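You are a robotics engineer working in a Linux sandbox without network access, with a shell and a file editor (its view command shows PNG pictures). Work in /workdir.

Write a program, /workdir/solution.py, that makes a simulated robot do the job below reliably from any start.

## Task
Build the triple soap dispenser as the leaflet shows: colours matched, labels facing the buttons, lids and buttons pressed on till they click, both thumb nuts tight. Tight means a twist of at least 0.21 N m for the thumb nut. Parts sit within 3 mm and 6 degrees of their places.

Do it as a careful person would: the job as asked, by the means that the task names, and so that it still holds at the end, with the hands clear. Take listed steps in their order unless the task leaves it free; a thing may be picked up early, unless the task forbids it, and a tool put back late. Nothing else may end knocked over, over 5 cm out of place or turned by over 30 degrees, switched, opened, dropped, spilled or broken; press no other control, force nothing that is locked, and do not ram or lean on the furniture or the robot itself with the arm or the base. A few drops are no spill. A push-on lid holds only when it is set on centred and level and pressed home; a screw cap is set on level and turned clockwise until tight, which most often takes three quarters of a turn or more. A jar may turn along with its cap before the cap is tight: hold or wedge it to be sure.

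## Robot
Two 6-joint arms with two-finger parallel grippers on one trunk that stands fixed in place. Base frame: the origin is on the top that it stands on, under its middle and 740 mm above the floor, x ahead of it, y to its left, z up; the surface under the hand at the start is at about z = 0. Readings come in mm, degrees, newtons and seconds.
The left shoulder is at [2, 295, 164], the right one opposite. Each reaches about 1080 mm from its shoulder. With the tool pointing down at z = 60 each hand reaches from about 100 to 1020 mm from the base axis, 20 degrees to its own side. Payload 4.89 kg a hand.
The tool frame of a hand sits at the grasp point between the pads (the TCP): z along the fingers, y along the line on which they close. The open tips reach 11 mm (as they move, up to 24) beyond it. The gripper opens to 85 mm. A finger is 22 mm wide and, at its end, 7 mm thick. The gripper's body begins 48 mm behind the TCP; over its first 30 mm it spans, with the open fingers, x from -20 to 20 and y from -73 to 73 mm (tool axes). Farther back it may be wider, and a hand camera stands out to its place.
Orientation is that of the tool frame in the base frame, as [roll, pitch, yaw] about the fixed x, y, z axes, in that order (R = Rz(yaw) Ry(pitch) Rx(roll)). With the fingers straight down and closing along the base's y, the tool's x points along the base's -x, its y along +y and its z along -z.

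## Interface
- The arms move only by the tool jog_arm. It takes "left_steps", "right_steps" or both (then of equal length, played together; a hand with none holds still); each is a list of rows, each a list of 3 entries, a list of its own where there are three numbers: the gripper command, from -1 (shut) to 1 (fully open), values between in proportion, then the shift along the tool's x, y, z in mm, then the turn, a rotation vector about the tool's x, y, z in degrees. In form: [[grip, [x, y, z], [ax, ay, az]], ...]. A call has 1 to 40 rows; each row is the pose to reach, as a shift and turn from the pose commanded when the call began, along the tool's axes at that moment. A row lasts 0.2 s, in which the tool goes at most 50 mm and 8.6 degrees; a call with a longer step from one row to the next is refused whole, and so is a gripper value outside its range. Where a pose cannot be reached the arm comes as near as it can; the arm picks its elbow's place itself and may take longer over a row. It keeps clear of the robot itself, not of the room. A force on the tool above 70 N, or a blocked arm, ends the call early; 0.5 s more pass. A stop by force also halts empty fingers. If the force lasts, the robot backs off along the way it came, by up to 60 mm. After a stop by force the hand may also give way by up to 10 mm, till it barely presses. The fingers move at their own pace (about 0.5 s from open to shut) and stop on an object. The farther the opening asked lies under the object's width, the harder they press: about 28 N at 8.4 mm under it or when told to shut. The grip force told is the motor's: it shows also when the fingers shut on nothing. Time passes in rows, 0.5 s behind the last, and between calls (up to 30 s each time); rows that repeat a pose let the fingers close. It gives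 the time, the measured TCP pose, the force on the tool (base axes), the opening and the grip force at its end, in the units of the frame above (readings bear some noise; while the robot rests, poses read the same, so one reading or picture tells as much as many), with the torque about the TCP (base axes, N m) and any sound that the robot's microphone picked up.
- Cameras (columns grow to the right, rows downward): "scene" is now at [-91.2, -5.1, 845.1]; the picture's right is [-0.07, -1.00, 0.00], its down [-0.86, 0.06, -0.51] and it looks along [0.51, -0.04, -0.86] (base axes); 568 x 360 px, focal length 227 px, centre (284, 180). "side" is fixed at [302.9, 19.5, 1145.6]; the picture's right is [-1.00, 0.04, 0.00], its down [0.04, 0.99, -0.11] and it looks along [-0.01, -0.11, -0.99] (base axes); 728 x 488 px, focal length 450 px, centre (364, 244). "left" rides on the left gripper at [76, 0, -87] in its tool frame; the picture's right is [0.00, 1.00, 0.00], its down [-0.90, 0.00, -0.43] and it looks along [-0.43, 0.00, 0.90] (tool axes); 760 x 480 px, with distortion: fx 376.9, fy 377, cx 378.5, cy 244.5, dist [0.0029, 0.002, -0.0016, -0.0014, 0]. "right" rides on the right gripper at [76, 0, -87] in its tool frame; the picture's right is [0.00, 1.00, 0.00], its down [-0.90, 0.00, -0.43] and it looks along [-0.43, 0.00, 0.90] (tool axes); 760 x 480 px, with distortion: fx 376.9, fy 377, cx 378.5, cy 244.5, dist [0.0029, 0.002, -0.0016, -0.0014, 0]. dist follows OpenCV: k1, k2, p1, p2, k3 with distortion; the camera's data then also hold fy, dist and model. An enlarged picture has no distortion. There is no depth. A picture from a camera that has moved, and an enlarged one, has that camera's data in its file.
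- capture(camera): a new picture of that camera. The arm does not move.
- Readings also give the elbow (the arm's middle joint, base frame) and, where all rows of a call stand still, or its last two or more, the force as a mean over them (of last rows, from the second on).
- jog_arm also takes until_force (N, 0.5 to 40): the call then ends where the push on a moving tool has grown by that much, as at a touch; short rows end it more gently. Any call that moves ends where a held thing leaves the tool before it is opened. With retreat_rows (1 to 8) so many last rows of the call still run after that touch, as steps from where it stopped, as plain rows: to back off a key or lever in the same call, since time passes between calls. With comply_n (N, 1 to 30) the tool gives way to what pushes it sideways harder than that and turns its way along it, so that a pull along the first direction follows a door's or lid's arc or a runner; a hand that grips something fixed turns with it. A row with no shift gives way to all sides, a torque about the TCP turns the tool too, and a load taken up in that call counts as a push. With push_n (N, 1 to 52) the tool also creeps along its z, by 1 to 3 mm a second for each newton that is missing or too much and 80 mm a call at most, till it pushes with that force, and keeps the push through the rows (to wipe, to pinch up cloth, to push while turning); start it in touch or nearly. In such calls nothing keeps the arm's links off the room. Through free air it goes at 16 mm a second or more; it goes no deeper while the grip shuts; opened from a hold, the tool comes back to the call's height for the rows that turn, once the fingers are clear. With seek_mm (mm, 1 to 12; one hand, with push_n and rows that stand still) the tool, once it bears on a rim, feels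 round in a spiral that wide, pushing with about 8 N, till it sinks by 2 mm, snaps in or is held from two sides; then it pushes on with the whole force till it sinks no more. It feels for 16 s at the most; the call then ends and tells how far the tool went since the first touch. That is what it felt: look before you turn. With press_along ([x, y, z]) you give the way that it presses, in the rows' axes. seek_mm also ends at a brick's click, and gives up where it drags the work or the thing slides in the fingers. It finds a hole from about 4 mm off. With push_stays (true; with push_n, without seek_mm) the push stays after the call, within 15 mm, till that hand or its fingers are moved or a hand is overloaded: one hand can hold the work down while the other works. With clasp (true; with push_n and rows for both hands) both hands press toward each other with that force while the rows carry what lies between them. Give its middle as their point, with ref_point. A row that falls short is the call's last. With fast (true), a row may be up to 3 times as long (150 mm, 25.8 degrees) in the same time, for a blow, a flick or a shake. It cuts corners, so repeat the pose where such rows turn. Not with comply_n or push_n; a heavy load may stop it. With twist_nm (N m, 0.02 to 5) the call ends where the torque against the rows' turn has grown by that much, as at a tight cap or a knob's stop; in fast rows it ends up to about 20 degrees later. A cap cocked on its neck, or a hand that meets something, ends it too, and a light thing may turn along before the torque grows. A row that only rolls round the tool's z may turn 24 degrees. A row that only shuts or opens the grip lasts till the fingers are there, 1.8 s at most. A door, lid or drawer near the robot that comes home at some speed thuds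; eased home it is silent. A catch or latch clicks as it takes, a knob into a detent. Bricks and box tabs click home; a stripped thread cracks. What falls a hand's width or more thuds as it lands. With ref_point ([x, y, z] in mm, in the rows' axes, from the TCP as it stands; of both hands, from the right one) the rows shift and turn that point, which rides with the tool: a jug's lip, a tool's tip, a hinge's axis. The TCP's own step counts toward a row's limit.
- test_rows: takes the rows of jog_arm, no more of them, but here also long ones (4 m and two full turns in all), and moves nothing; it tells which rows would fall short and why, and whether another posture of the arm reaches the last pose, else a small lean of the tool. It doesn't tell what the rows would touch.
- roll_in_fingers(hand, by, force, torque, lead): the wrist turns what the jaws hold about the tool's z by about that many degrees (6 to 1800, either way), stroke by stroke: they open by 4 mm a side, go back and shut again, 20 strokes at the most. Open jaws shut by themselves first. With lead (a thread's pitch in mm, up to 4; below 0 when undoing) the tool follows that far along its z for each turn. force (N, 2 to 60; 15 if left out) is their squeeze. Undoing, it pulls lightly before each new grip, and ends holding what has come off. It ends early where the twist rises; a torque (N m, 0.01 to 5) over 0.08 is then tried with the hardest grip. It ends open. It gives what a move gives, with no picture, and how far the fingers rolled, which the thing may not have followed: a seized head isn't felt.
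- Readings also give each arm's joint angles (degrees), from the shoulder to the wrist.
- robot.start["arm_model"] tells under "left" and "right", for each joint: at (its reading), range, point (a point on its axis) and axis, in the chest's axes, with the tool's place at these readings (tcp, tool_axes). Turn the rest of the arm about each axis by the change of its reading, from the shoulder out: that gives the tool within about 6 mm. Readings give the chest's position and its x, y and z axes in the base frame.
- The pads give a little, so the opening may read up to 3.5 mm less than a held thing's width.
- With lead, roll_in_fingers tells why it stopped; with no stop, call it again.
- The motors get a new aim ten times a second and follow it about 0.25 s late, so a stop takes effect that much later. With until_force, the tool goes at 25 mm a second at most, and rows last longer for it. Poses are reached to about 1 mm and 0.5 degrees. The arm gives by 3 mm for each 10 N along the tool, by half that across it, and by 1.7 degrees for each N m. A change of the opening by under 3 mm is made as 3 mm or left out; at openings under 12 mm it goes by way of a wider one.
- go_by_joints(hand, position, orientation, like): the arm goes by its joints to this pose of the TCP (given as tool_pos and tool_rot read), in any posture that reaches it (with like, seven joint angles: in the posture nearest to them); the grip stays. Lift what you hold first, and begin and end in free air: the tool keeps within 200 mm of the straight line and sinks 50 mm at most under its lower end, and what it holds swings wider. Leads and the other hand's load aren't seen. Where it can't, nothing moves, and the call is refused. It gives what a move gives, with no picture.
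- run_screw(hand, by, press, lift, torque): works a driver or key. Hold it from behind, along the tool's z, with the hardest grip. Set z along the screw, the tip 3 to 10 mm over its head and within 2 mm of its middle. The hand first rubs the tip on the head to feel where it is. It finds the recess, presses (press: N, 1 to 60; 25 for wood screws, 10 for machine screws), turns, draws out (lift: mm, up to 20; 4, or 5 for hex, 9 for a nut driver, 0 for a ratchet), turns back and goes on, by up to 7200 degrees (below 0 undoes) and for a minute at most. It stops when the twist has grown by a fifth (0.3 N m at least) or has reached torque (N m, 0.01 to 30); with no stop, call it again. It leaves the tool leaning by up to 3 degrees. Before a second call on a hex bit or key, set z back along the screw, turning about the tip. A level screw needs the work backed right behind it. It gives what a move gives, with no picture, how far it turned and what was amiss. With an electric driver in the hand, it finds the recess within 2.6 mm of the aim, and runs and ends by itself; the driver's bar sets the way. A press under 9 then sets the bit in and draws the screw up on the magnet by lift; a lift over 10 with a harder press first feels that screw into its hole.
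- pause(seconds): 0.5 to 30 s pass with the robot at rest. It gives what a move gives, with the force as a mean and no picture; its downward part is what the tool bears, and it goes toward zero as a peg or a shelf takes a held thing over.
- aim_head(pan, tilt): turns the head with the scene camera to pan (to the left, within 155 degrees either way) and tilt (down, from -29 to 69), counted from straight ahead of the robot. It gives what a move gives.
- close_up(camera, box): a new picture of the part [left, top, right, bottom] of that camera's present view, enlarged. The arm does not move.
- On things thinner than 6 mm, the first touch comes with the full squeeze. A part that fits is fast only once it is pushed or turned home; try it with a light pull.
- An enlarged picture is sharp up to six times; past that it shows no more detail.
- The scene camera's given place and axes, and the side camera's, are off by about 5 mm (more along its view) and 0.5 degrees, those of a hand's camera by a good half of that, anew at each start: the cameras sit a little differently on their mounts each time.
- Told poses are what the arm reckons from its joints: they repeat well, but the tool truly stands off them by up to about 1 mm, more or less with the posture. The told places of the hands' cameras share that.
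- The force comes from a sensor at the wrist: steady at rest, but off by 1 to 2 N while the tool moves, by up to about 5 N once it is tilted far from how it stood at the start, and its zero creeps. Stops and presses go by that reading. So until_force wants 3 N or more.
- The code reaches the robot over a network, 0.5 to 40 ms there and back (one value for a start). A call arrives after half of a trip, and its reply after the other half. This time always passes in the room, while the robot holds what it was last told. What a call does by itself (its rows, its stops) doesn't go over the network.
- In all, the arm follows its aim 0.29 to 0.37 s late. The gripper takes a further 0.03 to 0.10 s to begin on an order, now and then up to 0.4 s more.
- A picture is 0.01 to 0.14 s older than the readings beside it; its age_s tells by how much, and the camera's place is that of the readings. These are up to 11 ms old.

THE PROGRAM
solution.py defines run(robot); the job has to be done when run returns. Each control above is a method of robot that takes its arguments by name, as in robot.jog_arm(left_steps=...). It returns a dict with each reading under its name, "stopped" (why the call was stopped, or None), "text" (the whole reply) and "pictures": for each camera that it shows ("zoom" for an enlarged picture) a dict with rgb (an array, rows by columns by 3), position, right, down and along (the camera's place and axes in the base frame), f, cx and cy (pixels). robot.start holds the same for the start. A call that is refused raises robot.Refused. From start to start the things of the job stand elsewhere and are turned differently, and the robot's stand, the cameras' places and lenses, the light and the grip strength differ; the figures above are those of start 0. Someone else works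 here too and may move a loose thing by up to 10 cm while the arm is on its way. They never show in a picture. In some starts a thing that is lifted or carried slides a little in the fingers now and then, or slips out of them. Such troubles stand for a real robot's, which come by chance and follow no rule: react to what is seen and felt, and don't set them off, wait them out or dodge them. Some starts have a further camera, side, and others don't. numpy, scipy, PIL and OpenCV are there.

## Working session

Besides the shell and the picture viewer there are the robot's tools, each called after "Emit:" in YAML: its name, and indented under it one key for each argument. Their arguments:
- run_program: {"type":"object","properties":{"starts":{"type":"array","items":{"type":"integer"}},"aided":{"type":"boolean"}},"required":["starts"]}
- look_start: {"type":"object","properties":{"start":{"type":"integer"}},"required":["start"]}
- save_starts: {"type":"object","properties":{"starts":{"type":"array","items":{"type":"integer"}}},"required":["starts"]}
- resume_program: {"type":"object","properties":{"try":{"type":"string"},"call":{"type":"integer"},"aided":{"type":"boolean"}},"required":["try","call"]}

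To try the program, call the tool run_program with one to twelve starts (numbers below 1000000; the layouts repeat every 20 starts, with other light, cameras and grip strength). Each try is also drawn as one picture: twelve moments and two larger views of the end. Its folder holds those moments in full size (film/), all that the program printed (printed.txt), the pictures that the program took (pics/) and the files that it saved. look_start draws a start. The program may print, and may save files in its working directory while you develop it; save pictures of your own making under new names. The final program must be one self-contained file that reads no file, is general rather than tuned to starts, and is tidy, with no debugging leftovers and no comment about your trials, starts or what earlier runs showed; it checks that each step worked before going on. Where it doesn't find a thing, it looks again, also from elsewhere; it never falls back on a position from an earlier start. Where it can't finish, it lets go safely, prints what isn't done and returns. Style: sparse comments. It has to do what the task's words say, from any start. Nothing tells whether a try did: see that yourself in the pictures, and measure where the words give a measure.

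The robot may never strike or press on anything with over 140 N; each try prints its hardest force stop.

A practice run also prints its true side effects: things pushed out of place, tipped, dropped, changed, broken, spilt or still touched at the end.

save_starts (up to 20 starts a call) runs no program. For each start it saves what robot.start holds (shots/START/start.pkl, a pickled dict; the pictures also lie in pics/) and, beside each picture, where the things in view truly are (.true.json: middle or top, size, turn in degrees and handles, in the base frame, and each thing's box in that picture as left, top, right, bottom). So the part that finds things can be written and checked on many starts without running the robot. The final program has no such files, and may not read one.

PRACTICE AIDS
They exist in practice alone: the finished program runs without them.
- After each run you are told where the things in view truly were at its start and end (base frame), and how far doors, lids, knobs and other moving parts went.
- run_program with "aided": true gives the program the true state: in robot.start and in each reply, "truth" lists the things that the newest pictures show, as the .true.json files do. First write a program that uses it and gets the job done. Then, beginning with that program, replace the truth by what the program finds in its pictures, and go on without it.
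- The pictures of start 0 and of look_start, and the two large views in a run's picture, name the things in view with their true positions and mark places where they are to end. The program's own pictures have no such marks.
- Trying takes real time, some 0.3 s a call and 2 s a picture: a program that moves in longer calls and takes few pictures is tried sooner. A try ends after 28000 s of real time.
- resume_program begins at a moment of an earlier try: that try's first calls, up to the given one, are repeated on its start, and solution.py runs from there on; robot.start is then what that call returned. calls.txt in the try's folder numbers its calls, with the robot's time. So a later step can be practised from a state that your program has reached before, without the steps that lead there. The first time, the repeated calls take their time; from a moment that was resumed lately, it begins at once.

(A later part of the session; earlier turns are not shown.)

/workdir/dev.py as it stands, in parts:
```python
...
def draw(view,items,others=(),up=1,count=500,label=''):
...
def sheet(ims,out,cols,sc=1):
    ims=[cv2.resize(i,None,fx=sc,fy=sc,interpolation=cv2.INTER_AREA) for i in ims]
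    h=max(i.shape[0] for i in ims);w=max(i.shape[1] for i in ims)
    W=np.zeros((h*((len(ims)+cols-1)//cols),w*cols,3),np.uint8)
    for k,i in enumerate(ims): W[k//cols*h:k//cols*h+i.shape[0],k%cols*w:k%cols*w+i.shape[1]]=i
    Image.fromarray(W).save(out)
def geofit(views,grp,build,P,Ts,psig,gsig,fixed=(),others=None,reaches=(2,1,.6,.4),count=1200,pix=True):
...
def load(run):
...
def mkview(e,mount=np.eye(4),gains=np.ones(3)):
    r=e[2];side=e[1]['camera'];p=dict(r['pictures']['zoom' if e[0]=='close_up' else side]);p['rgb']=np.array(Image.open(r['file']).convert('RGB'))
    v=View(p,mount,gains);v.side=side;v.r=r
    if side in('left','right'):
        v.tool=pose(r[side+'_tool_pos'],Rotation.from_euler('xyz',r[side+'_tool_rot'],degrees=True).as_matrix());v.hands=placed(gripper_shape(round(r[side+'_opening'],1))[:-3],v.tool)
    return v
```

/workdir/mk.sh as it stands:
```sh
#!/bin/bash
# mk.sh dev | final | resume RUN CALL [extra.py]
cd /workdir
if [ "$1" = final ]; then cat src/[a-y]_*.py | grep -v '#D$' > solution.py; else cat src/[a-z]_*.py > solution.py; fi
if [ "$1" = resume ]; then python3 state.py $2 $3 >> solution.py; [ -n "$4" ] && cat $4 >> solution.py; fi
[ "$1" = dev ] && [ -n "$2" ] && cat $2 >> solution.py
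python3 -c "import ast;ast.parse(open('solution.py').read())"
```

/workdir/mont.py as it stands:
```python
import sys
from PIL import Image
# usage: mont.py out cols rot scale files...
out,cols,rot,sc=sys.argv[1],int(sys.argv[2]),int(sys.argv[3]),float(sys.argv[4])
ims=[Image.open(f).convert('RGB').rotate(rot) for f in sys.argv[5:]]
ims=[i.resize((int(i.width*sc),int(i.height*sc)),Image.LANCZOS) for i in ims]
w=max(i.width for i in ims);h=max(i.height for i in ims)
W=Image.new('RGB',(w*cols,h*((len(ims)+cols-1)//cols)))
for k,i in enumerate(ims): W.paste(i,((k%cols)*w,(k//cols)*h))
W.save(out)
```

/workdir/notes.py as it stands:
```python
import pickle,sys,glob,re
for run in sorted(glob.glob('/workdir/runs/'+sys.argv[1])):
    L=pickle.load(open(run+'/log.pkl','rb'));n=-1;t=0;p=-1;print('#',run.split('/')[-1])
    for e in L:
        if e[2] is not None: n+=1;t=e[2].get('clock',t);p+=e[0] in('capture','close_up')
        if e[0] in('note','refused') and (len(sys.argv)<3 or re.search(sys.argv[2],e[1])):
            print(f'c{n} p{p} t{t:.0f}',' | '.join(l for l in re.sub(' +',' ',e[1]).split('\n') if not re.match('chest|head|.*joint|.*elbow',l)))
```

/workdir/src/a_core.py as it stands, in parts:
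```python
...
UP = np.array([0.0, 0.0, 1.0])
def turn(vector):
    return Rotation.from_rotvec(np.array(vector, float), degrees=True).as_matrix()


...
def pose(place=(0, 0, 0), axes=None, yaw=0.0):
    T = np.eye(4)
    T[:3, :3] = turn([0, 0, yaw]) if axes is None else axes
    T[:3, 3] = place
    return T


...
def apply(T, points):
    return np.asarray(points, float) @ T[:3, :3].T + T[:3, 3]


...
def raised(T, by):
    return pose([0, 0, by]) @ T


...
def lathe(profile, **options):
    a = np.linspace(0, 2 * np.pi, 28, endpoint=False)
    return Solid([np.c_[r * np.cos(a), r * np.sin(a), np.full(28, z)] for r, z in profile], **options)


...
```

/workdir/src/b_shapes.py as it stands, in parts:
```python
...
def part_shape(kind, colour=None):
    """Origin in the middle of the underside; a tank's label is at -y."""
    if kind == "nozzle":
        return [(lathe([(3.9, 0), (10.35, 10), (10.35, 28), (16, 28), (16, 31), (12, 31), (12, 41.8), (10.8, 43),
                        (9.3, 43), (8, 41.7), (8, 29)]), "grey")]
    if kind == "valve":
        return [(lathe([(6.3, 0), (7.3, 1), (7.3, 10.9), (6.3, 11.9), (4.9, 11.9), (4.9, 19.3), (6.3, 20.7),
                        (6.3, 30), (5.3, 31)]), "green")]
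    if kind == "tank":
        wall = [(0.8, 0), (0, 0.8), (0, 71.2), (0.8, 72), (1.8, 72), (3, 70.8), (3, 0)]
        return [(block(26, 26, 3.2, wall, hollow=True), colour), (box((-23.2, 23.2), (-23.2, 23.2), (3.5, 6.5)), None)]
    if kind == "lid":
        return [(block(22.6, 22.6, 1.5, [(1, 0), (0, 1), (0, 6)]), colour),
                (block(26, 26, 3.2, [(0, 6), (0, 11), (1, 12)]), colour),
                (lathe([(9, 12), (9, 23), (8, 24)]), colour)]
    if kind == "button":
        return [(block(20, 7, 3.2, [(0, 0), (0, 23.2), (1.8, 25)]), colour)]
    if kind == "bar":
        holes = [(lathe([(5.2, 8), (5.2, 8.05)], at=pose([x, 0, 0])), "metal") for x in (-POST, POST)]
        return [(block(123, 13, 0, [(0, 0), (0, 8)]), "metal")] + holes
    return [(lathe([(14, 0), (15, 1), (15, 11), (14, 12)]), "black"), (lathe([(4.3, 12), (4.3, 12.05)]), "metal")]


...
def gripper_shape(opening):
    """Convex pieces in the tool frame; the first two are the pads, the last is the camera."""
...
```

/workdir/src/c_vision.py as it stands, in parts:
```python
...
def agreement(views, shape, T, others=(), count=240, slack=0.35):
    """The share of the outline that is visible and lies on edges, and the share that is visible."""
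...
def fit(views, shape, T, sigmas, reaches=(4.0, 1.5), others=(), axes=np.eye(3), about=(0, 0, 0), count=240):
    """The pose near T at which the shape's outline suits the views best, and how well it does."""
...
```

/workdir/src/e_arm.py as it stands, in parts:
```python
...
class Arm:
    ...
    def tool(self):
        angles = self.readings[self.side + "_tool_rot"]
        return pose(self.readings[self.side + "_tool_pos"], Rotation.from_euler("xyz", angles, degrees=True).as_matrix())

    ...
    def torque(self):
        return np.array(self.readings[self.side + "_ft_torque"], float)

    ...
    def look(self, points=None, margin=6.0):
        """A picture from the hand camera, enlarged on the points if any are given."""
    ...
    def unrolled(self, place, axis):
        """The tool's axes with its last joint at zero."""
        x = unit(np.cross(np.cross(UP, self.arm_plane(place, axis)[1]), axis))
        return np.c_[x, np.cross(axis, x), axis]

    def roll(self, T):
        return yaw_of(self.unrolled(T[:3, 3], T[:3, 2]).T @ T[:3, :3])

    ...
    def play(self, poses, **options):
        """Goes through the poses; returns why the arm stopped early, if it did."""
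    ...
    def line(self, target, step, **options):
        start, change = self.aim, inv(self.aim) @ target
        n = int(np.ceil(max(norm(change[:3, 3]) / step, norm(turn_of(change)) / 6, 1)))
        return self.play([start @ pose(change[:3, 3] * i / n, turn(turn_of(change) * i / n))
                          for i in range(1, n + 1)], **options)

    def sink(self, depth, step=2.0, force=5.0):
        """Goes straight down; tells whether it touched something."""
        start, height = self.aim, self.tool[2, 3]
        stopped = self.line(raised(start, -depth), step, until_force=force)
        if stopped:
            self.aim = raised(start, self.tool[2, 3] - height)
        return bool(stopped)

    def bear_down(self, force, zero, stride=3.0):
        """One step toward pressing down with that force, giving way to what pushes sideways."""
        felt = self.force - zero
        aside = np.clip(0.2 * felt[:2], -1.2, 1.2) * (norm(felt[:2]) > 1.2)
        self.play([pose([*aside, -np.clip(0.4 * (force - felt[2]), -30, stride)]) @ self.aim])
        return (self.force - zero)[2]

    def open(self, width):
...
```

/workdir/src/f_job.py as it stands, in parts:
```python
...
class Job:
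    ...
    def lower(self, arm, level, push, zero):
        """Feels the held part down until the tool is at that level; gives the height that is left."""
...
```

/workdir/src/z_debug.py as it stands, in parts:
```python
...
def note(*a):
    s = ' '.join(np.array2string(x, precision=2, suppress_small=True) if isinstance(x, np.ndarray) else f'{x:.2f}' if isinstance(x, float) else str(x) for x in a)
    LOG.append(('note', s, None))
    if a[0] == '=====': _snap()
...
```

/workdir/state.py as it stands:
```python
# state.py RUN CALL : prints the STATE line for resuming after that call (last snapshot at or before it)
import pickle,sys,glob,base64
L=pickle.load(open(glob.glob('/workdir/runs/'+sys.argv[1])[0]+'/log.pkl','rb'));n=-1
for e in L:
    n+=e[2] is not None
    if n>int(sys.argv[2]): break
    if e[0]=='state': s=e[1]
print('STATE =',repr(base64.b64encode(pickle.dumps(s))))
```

```bash
cd /workdir && python3 notes.py '012_start10' | sed -n '/===== bar/,$p' | sed 's/left_[a-z_]*: [^|]*| //g' | cut -c1-560; python3 notes.py '012_start10' 'frame False' | awk '{print $1,$6,$7,$8,$10,$11}' | tr '\n' ';'
```

```text
c499 p84 t670 ===== bar None [0, 0, 169.0]
c499 p84 t670 plan 0 7.15 92.04 139.13
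c506 p86 t678 seen bar None 0.88 [ 412.59 -311.29 12.5 ] 89.55 moved [ 0.44 -0.49 -0.02]
c509 p86 t682 grip 25.90 [-0.37 0.19 0.19]
c512 p87 t685 held 0.85 [-34.55 0.23 19.95] moved [ 0.64 0.23 -0.24] [-0. -0.73 -0.21]
c515 p88 t691 held 0.84 [-34.64 0.2 19.74] moved [-0.09 -0.04 -0.22] [ 0. -0.65 -0.03]
c515 p88 t691 frame False 0.76 [296.61 -17.48 0.02] -169.14 moved [ 0.24 0.58 -0.14]
c518 p89 t694 held 0.87 [-34.57 0.1 19.8 ] moved [ 0.07 -0.1 0.06] [-0. 0.11 0. ]
c518 p89 t694 frame True 0.71 [296.46 -17.44 -0.28] -169.12 moved [-0.14 0.05 -0.3 ]
c520 p89 t697 hover [-0.75 -0.54 30.4 ] [-0.1 -0.2 -1.3]
c521 p89 t701 touch -0.38 [-0.5 0.4 2.4]
c521 p89 t701 down -0.38 [-0.87 -0.28 0.2 ]
c523 p89 t704 ===== nut None [-112.0, 0, 177.0]
c523 p89 t704 plan 25 12.77 -39.60 24.72
c531 p91 t713 seen nut None 0.71 [ 198.07 -354.39 5.4 ] 0.37 moved [3.06 0.21 1.11]
c534 p91 t717 grip 28.90 [ 0.39 -0.64 0.19]
c537 p92 t720 held 0.83 [-1.51 0.02 27.19] moved [ 1.12 0.02 -1.61] [-0. -0.78 0.01]
c542 p92 t730 plan 0 8.55 4.29 67.08
c549 p94 t738 seen nut None 0.60 [ 327.25 -265.29 4.54] -44.92 moved [1.68 0.04 0.54]
c552 p94 t743 grip 28.90 [ 0.35 -0.51 -0.15]
c555 p95 t746 held 0.70 [-0.45 -0.19 25.03] moved [-0.84 -0.19 -1.02] [-0. -2.91 -0.04]
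c558 p96 t752 held 0.77 [-0.11 0.03 24.58] moved [ 0.34 0.22 -0.45] [-0. -0.3 0.01]
c558 p96 t752 frame False 0.74 [296.47 -17.06 -0. ] -169.12 moved [0.01 0.37 0.28]
c561 p97 t754 held 0.82 [ 0.45 0.05 23.91] moved [ 0.57 0.02 -0.66] [-0. 0.31 0.02]
c561 p97 t754 frame True 0.73 [296.4 -17.19 -0.02] -169.16 moved [-0.07 -0.12 -0.02]
c563 p97 t756 hover [ 0.13 -0.47 22.66] [-0.2 0.2 0.3]
c564 p97 t758 touch [-0.01 -0.29 19.96]
c565 p97 t789 roll [ 2.39 0.01 23.76] clock: 788.6 | left_mean force: [0.05, 0.05, -0.75] | right_tool_pos: [410.4, 4.1, 224.6] | right_tool_rot: [177.4, -1.8, -118.9] | right_contact_force: [0.0, 0.4, 0.4] | right_mean force: [0.09, 0.24, 0.52] | right_ft_torque: [-0.04, 0.0, 0.0] | right_opening: 0.0 | right_grasp_force: 22.4 | fingers rolled: 310.0 | strokes: 3 | stopped: the grip shut on nothing
c567 p97 t791 ===== nut None [112.0, 0, 177.0]
c567 p97 t791 plan 15 10.06 -24.81 35.73
c575 p99 t801 seen nut None 0.68 [ 198.65 -263.93 4.81] -0.64 moved [ 2.99 -0.15 0.47]
c578 p99 t805 grip 28.90 [ 0.06 0.14 -0.45]
c581 p100 t808 held 0.74 [-1.68 0.04 26.83] moved [-0.88 0.04 -0.58] [ 0. -3.52 0.07]
c586 p100 t818 plan 0 9.08 4.60 66.78
c593 p102 t826 seen nut None 0.59 [ 324.5 -264.64 4.39] -45.04 moved [-0.23 -0.13 0.39]
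c596 p102 t830 grip 28.90 [-0.1 -0.26 0.3 ]
c599 p103 t833 held 0.74 [-0.93 -0.13 25.27] moved [-0.73 -0.13 -1.24] [ 0. -2.74 -0.01]
c602 p104 t839 held 0.81 [-0.56 0.02 24.86] moved [ 0.37 0.15 -0.41] [0. 0.1 0. ]
c602 p104 t839 frame False 0.72 [297.36 -15.07 -0.16] -168.75 moved [ 0.96 2.11 -0.13]
c605 p105 t842 held 0.85 [-0.1 -0.04 24.25] moved [ 0.47 -0.06 -0.61] [0. 0.31 0. ]
c605 p105 t842 frame True 0.58 [296.67 -15.76 0.19] -168.75 moved [-0.68 -0.69 0.35]
c607 p105 t845 hover [ 0.68 0.04 22.58] [0.1 0.1 0. ]
c608 p105 t846 touch [ 0.81 -0.03 19.28]
c609 p105 t874 roll [ 1.31 0.17 23.58] clock: 874.5 | left_mean force: [0.06, 0.17, -0.56] | right_tool_pos: [189.1, -37.3, 225.0] | right_tool_rot: [178.9, -2.1, -142.4] | right_contact_force: [0.3, 0.0, -1.0] | right_mean force: [0.12, 0.08, -0.66] | right_ft_torque: [0.02, 0.06, 0.0] | right_opening: 0.0 | right_grasp_force: 23.7 | fingers rolled: 134.0 | strokes: 3 | stopped: the grip shut on nothing
#     ;c15 0.84 [297.74 -18.51 -169.12 moved;c33 0.80 [297.55 -18.33 -169.15 moved;c58 0.76 [296.99 -18.21 -169.21 moved;c84 0.82 [297.08 -18.54 -169.16 moved;c108 0.78 [296.94 -18.25 -169.14 moved;c149 0.76 [297.06 -18.81 -169.08 moved;c188 0.77 [297.94 -18.85 -169.15 moved;c229 0.78 [297.62 -17.91 -169.17 moved;c256 0.76 [297.57 -18.32 ] -169.04;c285 0.75 [296.87 -18.68 -169.15 moved;c314 0.70 [296.1 -17.51 -169.21 moved;c346 0.71 [296.03 -17.57 -169.25 moved;c381 0.71 [296.4 -17.41 -169.10 moved;c415 0.75 [295.62 -17.42 -169.19 moved;c447 0.69 [296.42 -17.67 -169.13 moved;c479 0.67 [296.78 -17.91 ] -169.13;c515 0.76 [296.61 -17.48 -169.14 moved;c558 0.74 [296.47 -17.06 ] -169.12;c602 0.72 [297.36 -15.07 -168.75 moved;
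```

```bash
cd /workdir && python3 notes.py '012_start15' 'plan' | tail -5; python3 - <<'E'
import pickle
L=pickle.load(open('runs/012_start15/log.pkl','rb'))
C=[e for e in L if e[2] is not None]
for i,e in enumerate(C):
    if 'blocked' in (e[2].get('stopped') or ''): print(i,[e[2]['left_'+k] for k in ('tool_pos','tool_rot','elbow','joint angles')])
print([(s,max(abs(e[2][s+'_elbow'][1]) for e in C if s+'_elbow' in e[2])) for s in('left','right')])
print(C[0][2]['arm_model']['left'])
E
ls runs/012_start15/film; python3 mont.py /tmp/a.png 2 0 1 $(ls runs/012_start15/film/*.png | tail -3 | head -2)
```

```text
c132 p25 t190 plan 15 16.10 24.45 34.48
c171 p30 t241 plan 0 23.67 -2.15 53.35
c173 p30 t245 plan 0 23.67 -2.15 53.35
c175 p30 t248 plan 0 23.67 -2.15 53.35
c177 p30 t251 plan 0 23.67 -2.15 53.35
173 [[234.8, 111.4, 237.8], [-179.9, -0.3, 142.9], [-66.0, 509.9, 560.2], [38.2, -21.3, 0.0, 123.0, 101.4, 89.9, 1.1]]
175 [[232.8, 116.9, 242.7], [-179.9, -0.6, 143.4], [-71.9, 513.1, 557.1], [37.6, -22.3, 0.0, 122.8, 99.9, 89.8, 1.0]]
177 [[232.1, 107.6, 243.3], [180.0, -1.1, 143.8], [-60.9, 509.0, 561.9], [39.0, -20.6, 0.0, 121.6, 99.8, 89.9, 2.8]]
179 [[228.5, 102.5, 243.7], [-180.0, -1.3, 144.2], [-55.9, 508.1, 563.0], [40.1, -20.0, 0.0, 121.1, 99.8, 89.9, 4.3]]
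[('left', 513.1), ('right', 413.2)]
{'at': [22.66, 13.91, 0.0, 74.84, 88.79, 90.09, 22.36], 'range': [[-170.0, 170.0], [-95.0, 112.0], [0.0, 0.0], [2.0, 164.0], [-66.0, 273.0], [-170.0, 170.0], [-175.0, 175.0]], 'point': [[60.0, 420.0, 0.0], [6.8, 292.7, 0.0], [6.8, 292.7, 0.0], [151.6, 374.2, 412.6], [513.2, 223.2, 421.1], [464.3, 106.0, 421.1], [556.7, 67.6, 321.2]], 'axis': [[0.0, 0.0, -1.0], [0.3853, 0.9228, 0.0], [0.0, 0.0, 0.0], [0.3853, 0.9228, 0.0], [-0.3853, -0.9228, 0.0], [0.9228, -0.3853, 0.0007], [-0.0013, -0.0012, 1.0]], 'slides': [False, False, False, False, False, False, False], 'tcp': [556.9, 67.8, 179.2], 'tool_axes': [[-1.0, 0.0053, -0.0013], [0.0053, 1.0, 0.0012], [0.0013, 0.0012, -1.0]]}
00_0s.png
01_21s.png
02_39s.png
03_57s.png
04_74s.png
05_91s.png
06_116s.png
07_138s.png
08_163s.png
09_194s.png
10_229s.png
11_255s.png
```

View /tmp/a.png

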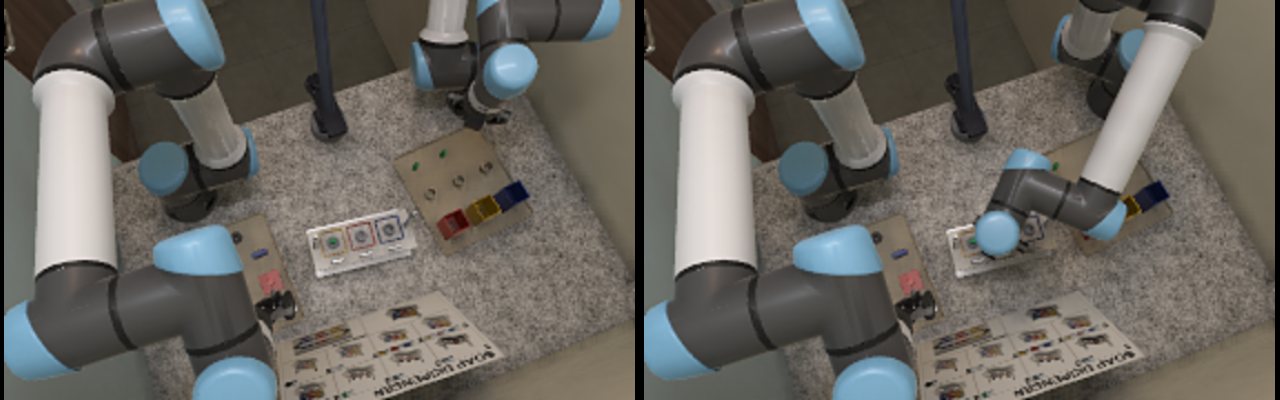

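```bash
cd /workdir && python3 - <<'E'
exec(open('dev.py').read())
L,P=load('012_start10')
f=np.array(Image.open('runs/012_start10/film.png').convert('RGB'))
sheet([np.array(Image.open(P[i][2]['file']).convert('RGB'))[::-1,::-1] for i in (94,97)]+[f[600:,:640],f[600:,640:]],'/tmp/a.png',2,0.9)
E
```

```text
(no output)
```

View /tmp/a.png

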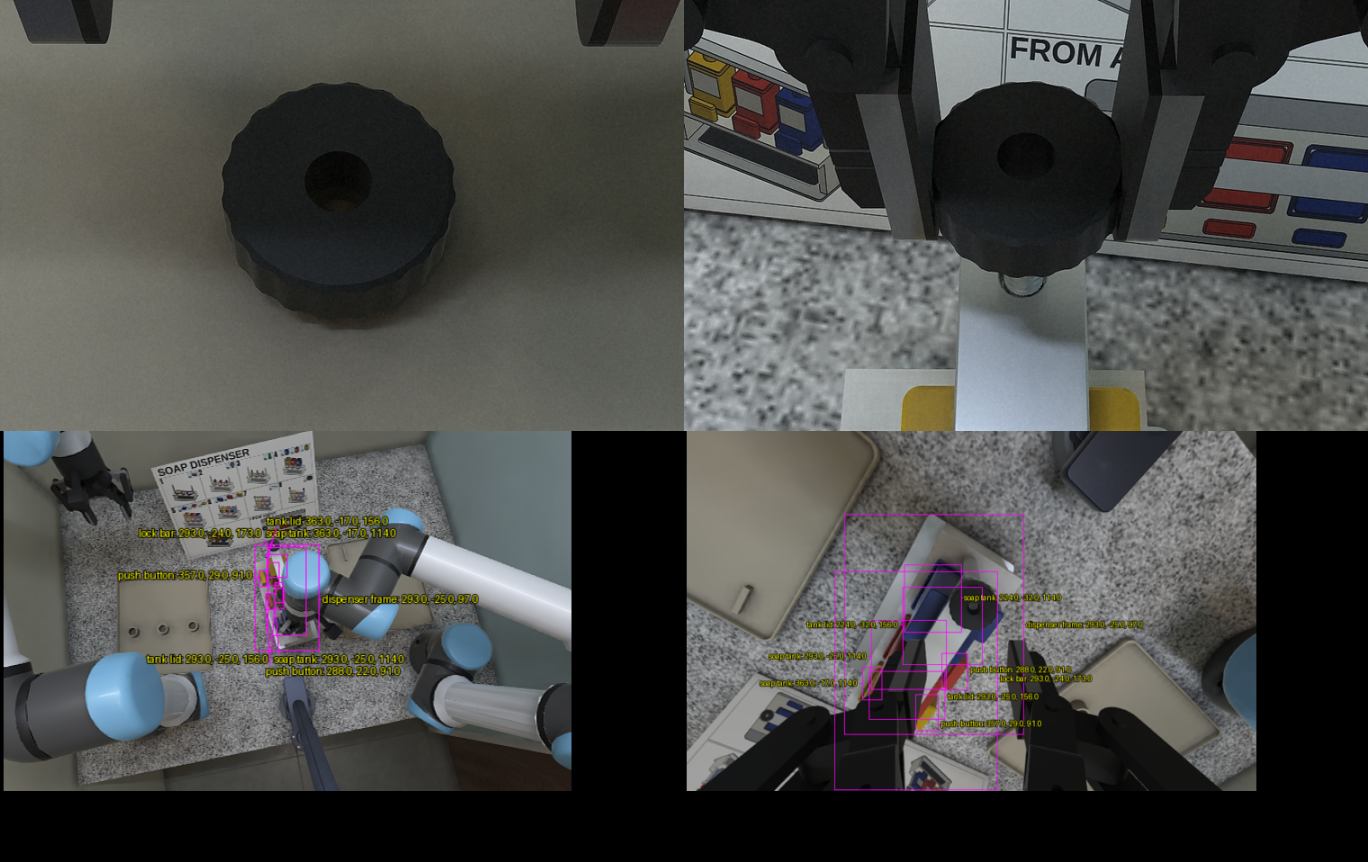

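```bash
cd /workdir && cat > x1.py <<'E'
def _main(job):
    arm = job.arms[1]; arm.aim = arm.tool; zero = np.array([-0.2, 0.2, 0.3])
    def say(*a): note(*a, arm.tool[:3, 3], round(arm.roll(arm.tool)), arm.force - zero, arm.torque, arm.opening, arm.heard, arm.readings['stopped'])
    def spin(by, dz=0.0, **k):
        n = int(np.ceil(abs(by) / 22)); A = arm.aim
        return arm.play([A @ pose([0, 0, dz * i / n], yaw=by * i / n) for i in range(1, n + 1)], **k)
    say('start')
    arm.line(raised(arm.aim, 4), 4)
    spin(-165 - arm.roll(arm.aim))
    arm.sink(8, 1.5, 4); say('touch')
    for stroke in range(4):
        for i in range(5):
            if stroke == 0: arm.bear_down(4, zero)
            spin(66, twist_nm=0.3); say('turn')
        arm.open(40); say('open')
        spin(-165 - arm.roll(arm.aim))
        arm.look(apply(arm.tool @ arm.held, arm.holding.corners), 15)
        arm.open(0); say('shut')
E
./mk.sh resume 012_start10 564 x1.py; python3 - <<'E'
exec(open('dev.py').read())
L,P=load('012_start10');cal={e[1][0]:e[1][1:] for e in L if e[0]=='cal'}
V=[mkview(P[i],*cal['right'][:2]) for i in (91,94,99,102)]
Ts=[pose(p) for p in ([197,-354.4,4],[326.5,-265.3,4],[198,-263.9,4],[324,-264.6,4])]
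def build(p): return [(lathe([(p['r'],0),(p['r'],p['h'])]),"black"),(lathe([(p['b'],p['h']),(p['b'],p['h']+.05)]),"metal")]
Pp,Ts=geofit(V,range(4),build,dict(r=14.8,h=13,b=4.3),Ts,[3,3,.5,0,0,0],3,reaches=(3,2,1,.6),pix=False)
print([T[:3,3] for T in Ts],[agreement([v],build(Pp),T)[0] for v,T in zip(V,Ts)])
E
```

```text
{'r': 15.26, 'h': 11.74, 'b': 4.49} pix 0.0
[array([ 198.1 , -354.42,    4.3 ]), array([ 327.39, -265.23,    3.84]), array([ 198.64, -263.95,    4.01]), array([ 324.59, -264.59,    3.84])] [0.851056913512625, 0.7762802250702114, 0.8381655321481072, 0.7813019013578286]
```

Emit:
resume_program:
  try: "runs/012_start10"
  call: 564
  aided: true

```text
start 10: the program ran to its end; ended at 831 s after 56 calls; force stops 0; side effects: dispenser nut1 is still touched; picture: runs/013_start10/film.png
truly, at the start (base frame, mm): dispenser frame middle [297.0, -18.0, 97.0], turned -169.0 degrees; dispenser nozzle middle [291.0, 426.0, 26.0], turned -95.0 degrees; rubber valve middle [206.0, 433.0, 20.0], turned -95.0 degrees; soap tank middle [383.0, 331.0, 40.0], turned -95.0 degrees; dispenser nozzle middle [283.0, 340.0, 26.0], turned -95.0 degrees; rubber valve middle [198.0, 347.0, 20.0], turned -95.0 degrees; soap tank middle [375.0, 245.0, 40.0], turned -95.0 degrees; dispenser nozzle middle [276.0, 254.0, 26.0], turned -95.0 degrees; rubber valve middle [191.0, 262.0, 20.0], turned -95.0 degrees; soap tank middle [390.0, 417.0, 40.0], turned -95.0 degrees; lock bar middle [413.0, -311.0, 17.0], turned -90.0 degrees; tank lid middle [337.0, -397.0, 16.0], turned -90.0 degrees; push button middle [260.0, -396.0, 17.0], turned -90.0 degrees; tank lid middle [338.0, -225.0, 16.0], turned -90.0 degrees; push button middle [261.0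, -310.0, 17.0], turned -90.0 degrees; tank lid middle [338.0, -311.0, 16.0], turned -90.0 degrees
truly, at the end (base frame, mm): dispenser frame middle [297.0, -17.0, 97.0], turned -169.0 degrees; dispenser nozzle middle [365.0, -3.0, 72.0], turned 155.0 degrees; rubber valve middle [228.0, -31.0, 92.0], turned -84.0 degrees; soap tank middle [365.0, -3.0, 114.0], turned -169.0 degrees; dispenser nozzle middle [297.0, -17.0, 72.0], turned 94.0 degrees; rubber valve middle [297.0, -17.0, 92.0], turned -130.0 degrees; soap tank middle [297.0, -17.0, 114.0], turned -169.0 degrees; dispenser nozzle middle [228.0, -31.0, 72.0], turned 171.0 degrees; rubber valve middle [366.0, -3.0, 92.0], turned -160.0 degrees; soap tank middle [228.0, -30.0, 114.0], turned -169.0 degrees; lock bar middle [297.0, -17.0, 173.0], turned 11.0 degrees; tank lid middle [365.0, -3.0, 156.0], turned -79.0 degrees; push button middle [356.0, 43.0, 91.0], turned 11.0 degrees; tank lid middle [297.0, -17.0, 156.0], turned -79.0 degrees; push button middle [288.0, 29.0, 91.0], turned 11.0 degrees; tank lid middle [228.0, -30.0, 156.0], turned -79.0 degrees
real 132 cpu 2
```

```bash
cd /workdir && python3 notes.py '013*' | cut -c1-200; python3 mont.py /tmp/a.png 4 180 0.45 runs/013_start10/pics/*zoom.png; ls runs/013_start10/pics | tail -9
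```

```text
# 013_start10
c0 p-1 t758 start [408. 3.8 220.9] 25 [-0.4 -0.5 0.2] [ 0.07 -0.09 0. ] 28.90 stopped in row 5 (right hand): the force on the tool changed by as much as was asked; the commanded pose now lies on the r
c4 p-1 t764 touch [407.9 3.4 220.4] -165 [0.3 0.1 1.1] [-0.04 0.03 0. ] 28.90 stopped in row 6 (right hand): the force on the tool changed by as much as was asked; the commanded pose now lies on the r
c6 p-1 t766 turn [407.2 4.3 220. ] -99 [-2.7 1.1 3.2] [0.03 0.09 0.01] 28.90 None
c8 p-1 t768 turn [408.2 5.1 220.1] -33 [1.4 2.3 2.2] [ 0.16 0.02 -0.01] 28.90 None
c10 p-1 t770 turn [409.5 4.6 219.6] 34 [ 2.8 -1.3 4.4] [-0.08 -0.15 0.02] 28.90 None
c12 p-1 t772 turn [409.4 3.3 219.8] 99 [ 1.2 -3.5 3. ] [-0.09 -0.09 0.01] 28.90 None
c14 p-1 t774 turn [408. 2.3 219.3] 165 [-2.2 -5.4 3.7] [-0.15 0.1 0.03] 28.90 None
c15 p-1 t776 open [407.9 2.3 219.2] 165 [ 0.1 -0.1 -0.2] [ 0.01 -0.01 0. ] 40.00 None
c21 p0 t783 shut [408.4 3.9 217.8] -165 [-0.1 2. -0.5] [-0.01 0.02 0.02] 29.20 None
c22 p0 t785 turn [408. 3.4 217.7] -99 [-0.2 -0.3 -0.7] [ 0.12 -0.23 0.01] 29.20 None
c23 p0 t786 turn [407.8 3.3 217.6] -33 [-1.8 0.3 -0.7] [0.06 0.12 0.04] 29.20 None
c24 p0 t788 turn [407.7 3.6 218. ] 33 [-3.4 0. -0.4] [0.2 0.07 0.03] 29.20 None
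c25 p0 t789 turn [407.8 3.6 218.2] 99 [-4.2 -0.5 -0.6] [ 0.14 -0.2 0.03] 29.20 None
c26 p0 t790 turn [408. 3.7 218.1] 165 [-0.1 -0.5 -0.7] [0.19 0.15 0.02] 29.20 None
c27 p0 t792 open [409.1 3.7 217.9] 165 [ 0.2 -0.2 -0.9] [0. 0.02 0.01] 40.50 None
c33 p1 t799 shut [408.5 4.2 218.1] -165 [-0.9 2.3 0.5] [-0.01 -0.09 0. ] 28.90 None
c34 p1 t800 turn [408.1 3.1 217.7] -99 [-0.8 -1.5 -0.3] [ 0.21 -0.16 0.01] 29.20 None
c35 p1 t801 turn [407.8 3. 217.5] -33 [-2.4 0.7 -0.5] [0. 0.08 0.03] 29.20 None
c36 p1 t802 turn [407.7 3.8 217.7] 33 [-3.5 0. -0.5] [0.17 0.12 0.04] 28.90 None
c37 p1 t804 turn [407.9 4.3 217.4] 100 [-3.4 -0.1 0. ] [0.18 0.01 0.03] 29.20 None
c38 p1 t806 turn [408.2 3.8 217.3] 165 [0.4 0.1 0.2] [ 0.14 0.03 -0.02] 28.90 None
c39 p1 t808 open [408.2 4.1 218.1] 165 [-0.4 0.2 -0.3] [-0.05 -0.08 0. ] 40.50 None
c45 p2 t815 shut [408.4 3.9 217.8] -165 [-0.2 2.1 -0.5] [0.02 0.03 0. ] 28.90 None
c46 p2 t817 turn [408.3 3.7 217.7] -99 [ 1.2 1.5 -0.9] [-0.12 0.11 0. ] 28.90 None
c47 p2 t818 turn [409.9 3.5 221.6] -32 [0.7 0.2 0.1] [-0.02 0.05 -0.01] 0.00 stopped in row 3 (right hand): the held thing left the tool; the commanded pose is now the measured one
c48 p2 t820 turn [409.8 3.4 221.7] 34 [-0.8 -0.2 2. ] [-0.02 -0.08 0. ] 0.00 None
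c49 p2 t822 turn [410.2 4. 221.4] 100 [1. 0.7 1.4] [-0.03 0. 0.02] 0.00 None
c50 p2 t823 turn [409.5 3.4 221.4] 166 [-0.7 0. 3.2] [0.02 0. 0.03] 0.00 None
c51 p2 t824 open [410. 3.5 220.5] 165 [ 0.3 0. -0.7] [-0.01 0.01 0.01] 40.00 None
c56 p3 t831 shut [409.8 3.7 221.4] -165 [ 0.9 -0.5 1.4] [-0.06 0. 0. ] 0.00 None
637_zoom.json
637_zoom.png
649_zoom.json
649_zoom.png
661_zoom.json
661_zoom.png
673_zoom.json
673_zoom.png
```

```bash
cd /workdir && sed -i 's/lathe(\[(14, 0), (15, 1), (15, 11), (14, 12)\]), "black"), (lathe(\[(4.3, 12), (4.3, 12.05)\])/lathe([(15.1, 0), (15.1, 12)]), "black"), (lathe([(4.45, 12), (4.45, 12.05)])/' src/b_shapes.py && python3 - <<'E'
exec(open('dev.py').read())
L0,_=load('012_start10');cal={e[1][0]:e[1][1:] for e in L0 if e[0]=='cal'}
L,P=load('013*');S=part_shape('nut');ims=[]
for e in P:
    v=mkview(e,*cal['right'][:2])
    T,r=max((fit([v],S,pose([406.6,3.9,z]),[1,1,2,0,0,0],(2,1,.6),count=600) for z in range(176,196,2)),key=lambda a:a[1]);print(T[:3,3],r);ims.append(draw(v,[(S,T)]))
sheet(ims,'/tmp/a.png',4,0.45)
E
```

```text
[403.69   2.57 184.6 ] 0.7623125263368625
[403.93   2.37 183.56] 0.7048932605936488
[403.65   2.7  182.31] 0.7014484738966256
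[403.68   3.99 182.  ] 0.6997742225185382
```

View /tmp/a.png

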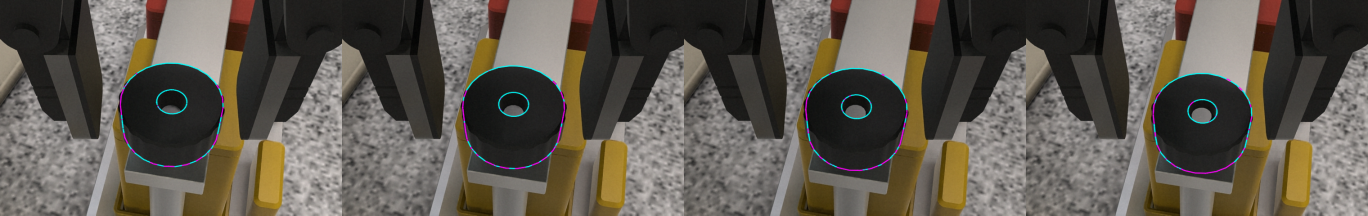

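```bash
cd /workdir && python3 - <<'E'
exec(open('dev.py').read())
L0,_=load('012_start10');cal={e[1][0]:e[1][1:] for e in L0 if e[0]=='cal'}
L,P=load('013*');S=part_shape('nut');ims=[]
for e in (P[0],P[3]):
    v=mkview(e,*cal['right'][:2]);v.rgb=255*(v.rgb/255)**0.6
    ims.append(draw(v,[(gripper_shape(round(e[2]['right_opening'],1))[:2],v.tool)][:0]+[(part_shape('bar'),pose([297,-17.3,169],yaw=10.9))]))
sheet(ims,'/tmp/a.png',2,0.9)
E
```

```text
(no output)
```

View /tmp/a.png

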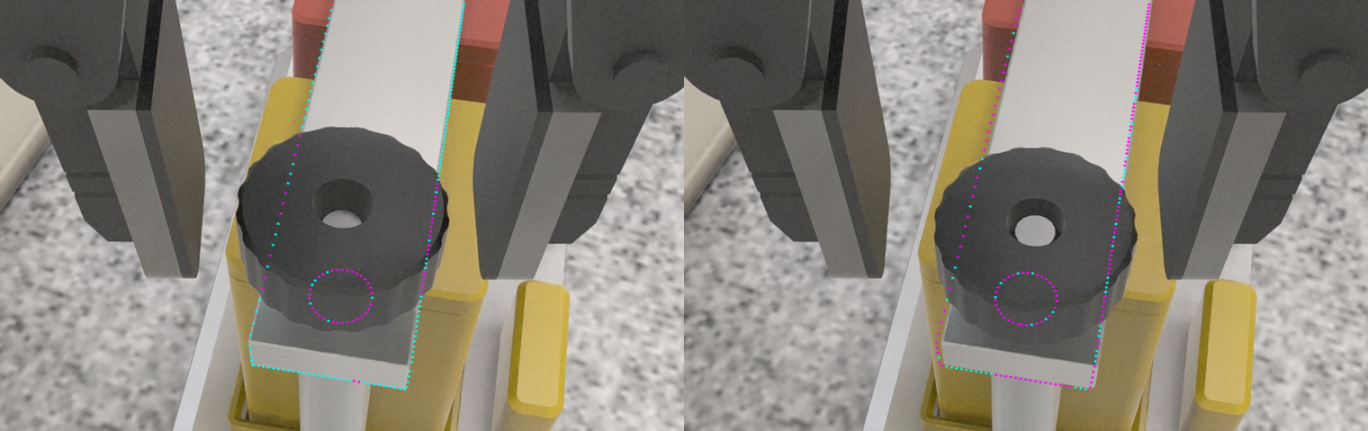

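```bash
cd /workdir && cat > x1.py <<'E'
def _main(job):
    arm = job.arms[1]; arm.aim = arm.tool; zero = np.array([-0.2, 0.2, 0.3])
    def say(*a):
        fr = [t for t in arm.readings['truth'] if 'frame' in t['name']]
        note(*a, arm.tool[:3, 3], round(arm.roll(arm.tool)), arm.force - zero, arm.torque[2], arm.opening, arm.heard, (arm.readings['stopped'] or '')[28:70], fr and (fr[0]['centre'][:2], fr[0]['yaw']))
    def spin(by, step=23.5, **k):
        n = int(np.ceil(abs(by) / step)); A = arm.aim
        return arm.play([A @ pose(yaw=by * i / n) for i in range(1, n + 1)], **k)
    job.lower(arm, 189 + 26.3, 5, zero)
    arm.open(40); say('open')
    centre = np.array([*arm.tool[:2, 3], 181 + 23.8])
    axis = -UP
    def at(roll, dz=0): return pose(centre + [0, 0, dz], arm.unrolled(centre, axis) @ turn([0, 0, roll]))
    arm.line(at(arm.roll(arm.aim)), 5)
    tight = False
    for stroke in range(14):
        spin(-165 - arm.roll(arm.aim)); arm.line(at(-165), 5)
        if stroke % 4 == 0: arm.look(apply(pose([407, 4, 183]), arm.holding.corners), 15)
        arm.open(0); arm.line(at(-165, -2), 5)
        felt = []
        for i in range(2):
            tight = spin(165, twist_nm=0.12); felt.append(arm.force - zero)
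            if tight: break
        say('turn', stroke)
        if tight: break
        centre[:2] += 0.15 * np.mean(felt, 0)[:2]
        arm.open(38)
    arm.open(38); spin(-100 - arm.roll(arm.aim)); arm.line(at(-100), 5); arm.open(0); arm.line(at(-100, -2), 5); say('again')
    for i in range(22):
        spin(4); say('fine')
    arm.open(38); arm.look(apply(pose([407, 4, 183]), arm.holding.corners), 15)
E
./mk.sh resume 012_start10 564 x1.py
```

```text
(no output)
```

Emit:
resume_program:
  try: "runs/012_start10"
  call: 564
  aided: true

```text
start 10: the program ran to its end; ended at 889 s after 108 calls; force stops 0; side effects: none; picture: runs/014_start10/film.png
truly, at the start (base frame, mm): dispenser frame middle [297.0, -18.0, 97.0], turned -169.0 degrees; dispenser nozzle middle [291.0, 426.0, 26.0], turned -95.0 degrees; rubber valve middle [206.0, 433.0, 20.0], turned -95.0 degrees; soap tank middle [383.0, 331.0, 40.0], turned -95.0 degrees; dispenser nozzle middle [283.0, 340.0, 26.0], turned -95.0 degrees; rubber valve middle [198.0, 347.0, 20.0], turned -95.0 degrees; soap tank middle [375.0, 245.0, 40.0], turned -95.0 degrees; dispenser nozzle middle [276.0, 254.0, 26.0], turned -95.0 degrees; rubber valve middle [191.0, 262.0, 20.0], turned -95.0 degrees; soap tank middle [390.0, 417.0, 40.0], turned -95.0 degrees; lock bar middle [413.0, -311.0, 17.0], turned -90.0 degrees; tank lid middle [337.0, -397.0, 16.0], turned -90.0 degrees; push button middle [260.0, -396.0, 17.0], turned -90.0 degrees; tank lid middle [338.0, -225.0, 16.0], turned -90.0 degrees; push button middle [261.0, -310.0, 17.0], turned -90.0 degrees; tank lid middle [338.0, -311.0, 16.0], turned -90.0 degrees
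truly, at the end (base frame, mm): dispenser frame middle [303.0, -23.0, 97.0], turned -166.0 degrees; soap tank middle [370.0, -6.0, 114.0], turned -166.0 degrees; soap tank middle [303.0, -23.0, 114.0], turned -166.0 degrees; soap tank middle [235.0, -40.0, 114.0], turned -166.0 degrees; lock bar middle [304.0, -23.0, 173.0], turned 14.0 degrees; tank lid middle [370.0, -6.0, 156.0], turned -76.0 degrees; push button middle [359.0, 40.0, 91.0], turned 14.0 degrees; tank lid middle [303.0, -23.0, 156.0], turned -76.0 degrees; push button middle [291.0, 22.0, 91.0], turned 14.0 degrees; tank lid middle [235.0, -40.0, 156.0], turned -75.0 degrees; push button middle [224.0, 5.0, 91.0], turned -166.0 degrees; thumb nut middle [198.0, -265.0, 12.0], turned -90.0 degrees; thumb nut middle [412.0, 4.0, 185.0], turned -142.0 degrees; soap dispenser leaflet middle [596.0, 41.0, 133.0], turned -86.0 degrees; parts tray middle [303.0, -310.0, 7.0], turned -90.0 degrees; parts tray middle [298.0, 339.0, 12.0], turned -95.0 degrees
real 243 cpu 2
```

```bash
cd /workdir && python3 notes.py '014*' | cut -d' ' -f3- | cut -c1-170
```

```text
t760 touch 5.60 [-0.3 -0.4 0.7]
t760 more 5.60 [-1.3 -1.1 5.1] 1
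t761 more 5.60 [-1. -1.1 5.3] 2
t762 more 5.60 [-0.8 -1.1 5.2] 3
t763 more 5.40 [0.3 0.4 2.6] 4
t764 more 5.00 [0.3 1.1 2.4] 5
t764 more 4.60 [ 2.5 -0.8 2.1] 0
t765 more 4.10 [1.8 0.4 3.5] 1
t766 more 4.00 [2.1 0.4 3. ] 2
t767 more 1.80 [ 1.4 -0.2 -0.3] 0
t768 more -0.40 [0.9 0.1 0.1] 0
t769 open [409.8 4.5 214.9] 25 [0.6 0. 0. ] 0.00 40.00 ([297.0, -18.0], -169.0)
t782 turn 0 [413.3 4.4 203.5] 165 [9.9 3.1 1.4] 0.04 29.70 ([303.0, -25.0], -166.0)
t795 turn 1 [411.1 3.9 203.3] 165 [ 3.1 -1.1 2.3] 0.02 29.70 ([303.0, -23.0], -166.0)
t808 turn 2 [411.1 4.2 203.8] 165 [ 3.3 -1. 2.7] 0.03 29.70 ([303.0, -23.0], -166.0)
t821 turn 3 [411. 3.9 203.3] 165 [ 0.6 -0.2 -0.2] 0.02 29.70 ([303.0, -23.0], -166.0)
t836 turn 4 [411.4 4.6 203.9] 165 [ 0.2 -0.2 2.9] 0.04 29.70 ([303.0, -23.0], -166.0)
t849 turn 5 [411.4 4.3 204. ] 165 [ 0. -0.7 2. ] 0.04 29.70 ([303.0, -23.0], -166.0)
t860 turn 6 [411. 4.3 204. ] 27 [0.1 0.1 0.6] -0.23 29.20 ): the torque grew by the amount asked; th ([303.0, -23.0], -166.0)
t866 again [411.9 3.9 204.5] -101 [-0.6 -1.2 3.9] -0.03 29.70 ([303.0, -23.0], -166.0)
t867 fine [412. 3.7 204.3] -97 [-0.3 -1.8 4.1] 0.11 29.20 ([303.0, -23.0], -166.0)
t868 fine [412. 3.7 204.2] -93 [-1.4 -4.7 4.2] 0.24 29.20 ([303.0, -23.0], -166.0)
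t868 fine [411.9 3.7 204.1] -89 [-1.5 -4.9 2.7] 0.31 28.90 ([303.0, -23.0], -166.0)
t869 fine [411.7 3.9 204.1] -85 [-0.7 -3.4 1.3] 0.36 29.20 ([303.0, -23.0], -166.0)
t870 fine [411.9 3.8 204.2] -81 [-1.7 -3.8 4.1] 0.44 29.20 ([303.0, -23.0], -166.0)
t871 fine [411.9 3.9 204.1] -78 [-0.2 -0.9 1.8] 0.49 29.20 ([303.0, -23.0], -166.0)
t872 fine [411.8 4. 204. ] -74 [-0.4 -0.8 3.2] 0.53 29.70 ([303.0, -23.0], -166.0)
t873 fine [411.7 4.1 203.9] -69 [-0.4 -0.8 2.3] 0.40 29.70 ([303.0, -23.0], -166.0)
t873 fine [411.7 4.2 203.7] -65 [0.6 0.1 2.2] 0.33 30.00 ([303.0, -23.0], -166.0)
t874 fine [411.5 4.2 203.7] -61 [-0.2 -0.2 2. ] 0.28 30.00 ([303.0, -23.0], -166.0)
t875 fine [411.5 4.2 203.4] -57 [-0.2 0.2 3. ] 0.19 29.70 ([303.0, -23.0], -166.0)
t876 fine [411.5 4.1 202.9] -53 [ 0.6 0.4 -0.8] 0.09 29.20 ([303.0, -23.0], -166.0)
t877 fine [411.5 4.3 202.7] -49 [ 0.4 0.6 -0.6] 0.29 28.90 ([303.0, -23.0], -166.0)
t878 fine [411.5 4.4 202.6] -45 [0.1 0. 0.1] 0.49 29.20 ([303.0, -23.0], -166.0)
t878 fine [411.5 4.5 202.4] -41 [ 0.4 -0.1 -0.4] 0.45 29.70 ([303.0, -23.0], -166.0)
t879 fine [411.7 4.8 202.3] -37 [ 0.3 0.4 -0.1] 0.41 29.70 ([303.0, -23.0], -166.0)
t881 fine [411.7 4.8 202.3] -33 [ 1.2 -0.2 -0.3] 0.15 30.00 ([303.0, -23.0], -166.0)
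t883 fine [411.7 4.8 202.3] -29 [ 1. 0.7 -1.1] 0.14 30.00 ([303.0, -23.0], -166.0)
t883 fine [411.8 4.8 202.4] -25 [ 1.2 0.6 -1.6] 0.18 29.70 ([303.0, -23.0], -166.0)
t884 fine [411.8 4.8 202.5] -21 [ 1.4 0.1 -0.7] 0.18 29.20 ([303.0, -23.0], -166.0)
t885 fine [411.9 4.9 202.6] -17 [ 0.6 -0.2 -0.3] 0.29 28.90 ([303.0, -23.0], -166.0)
t886 fine [411.9 4.9 202.7] -13 [ 0.1 -0.7 -1. ] 0.55 29.20 ([303.0, -23.0], -166.0)
```

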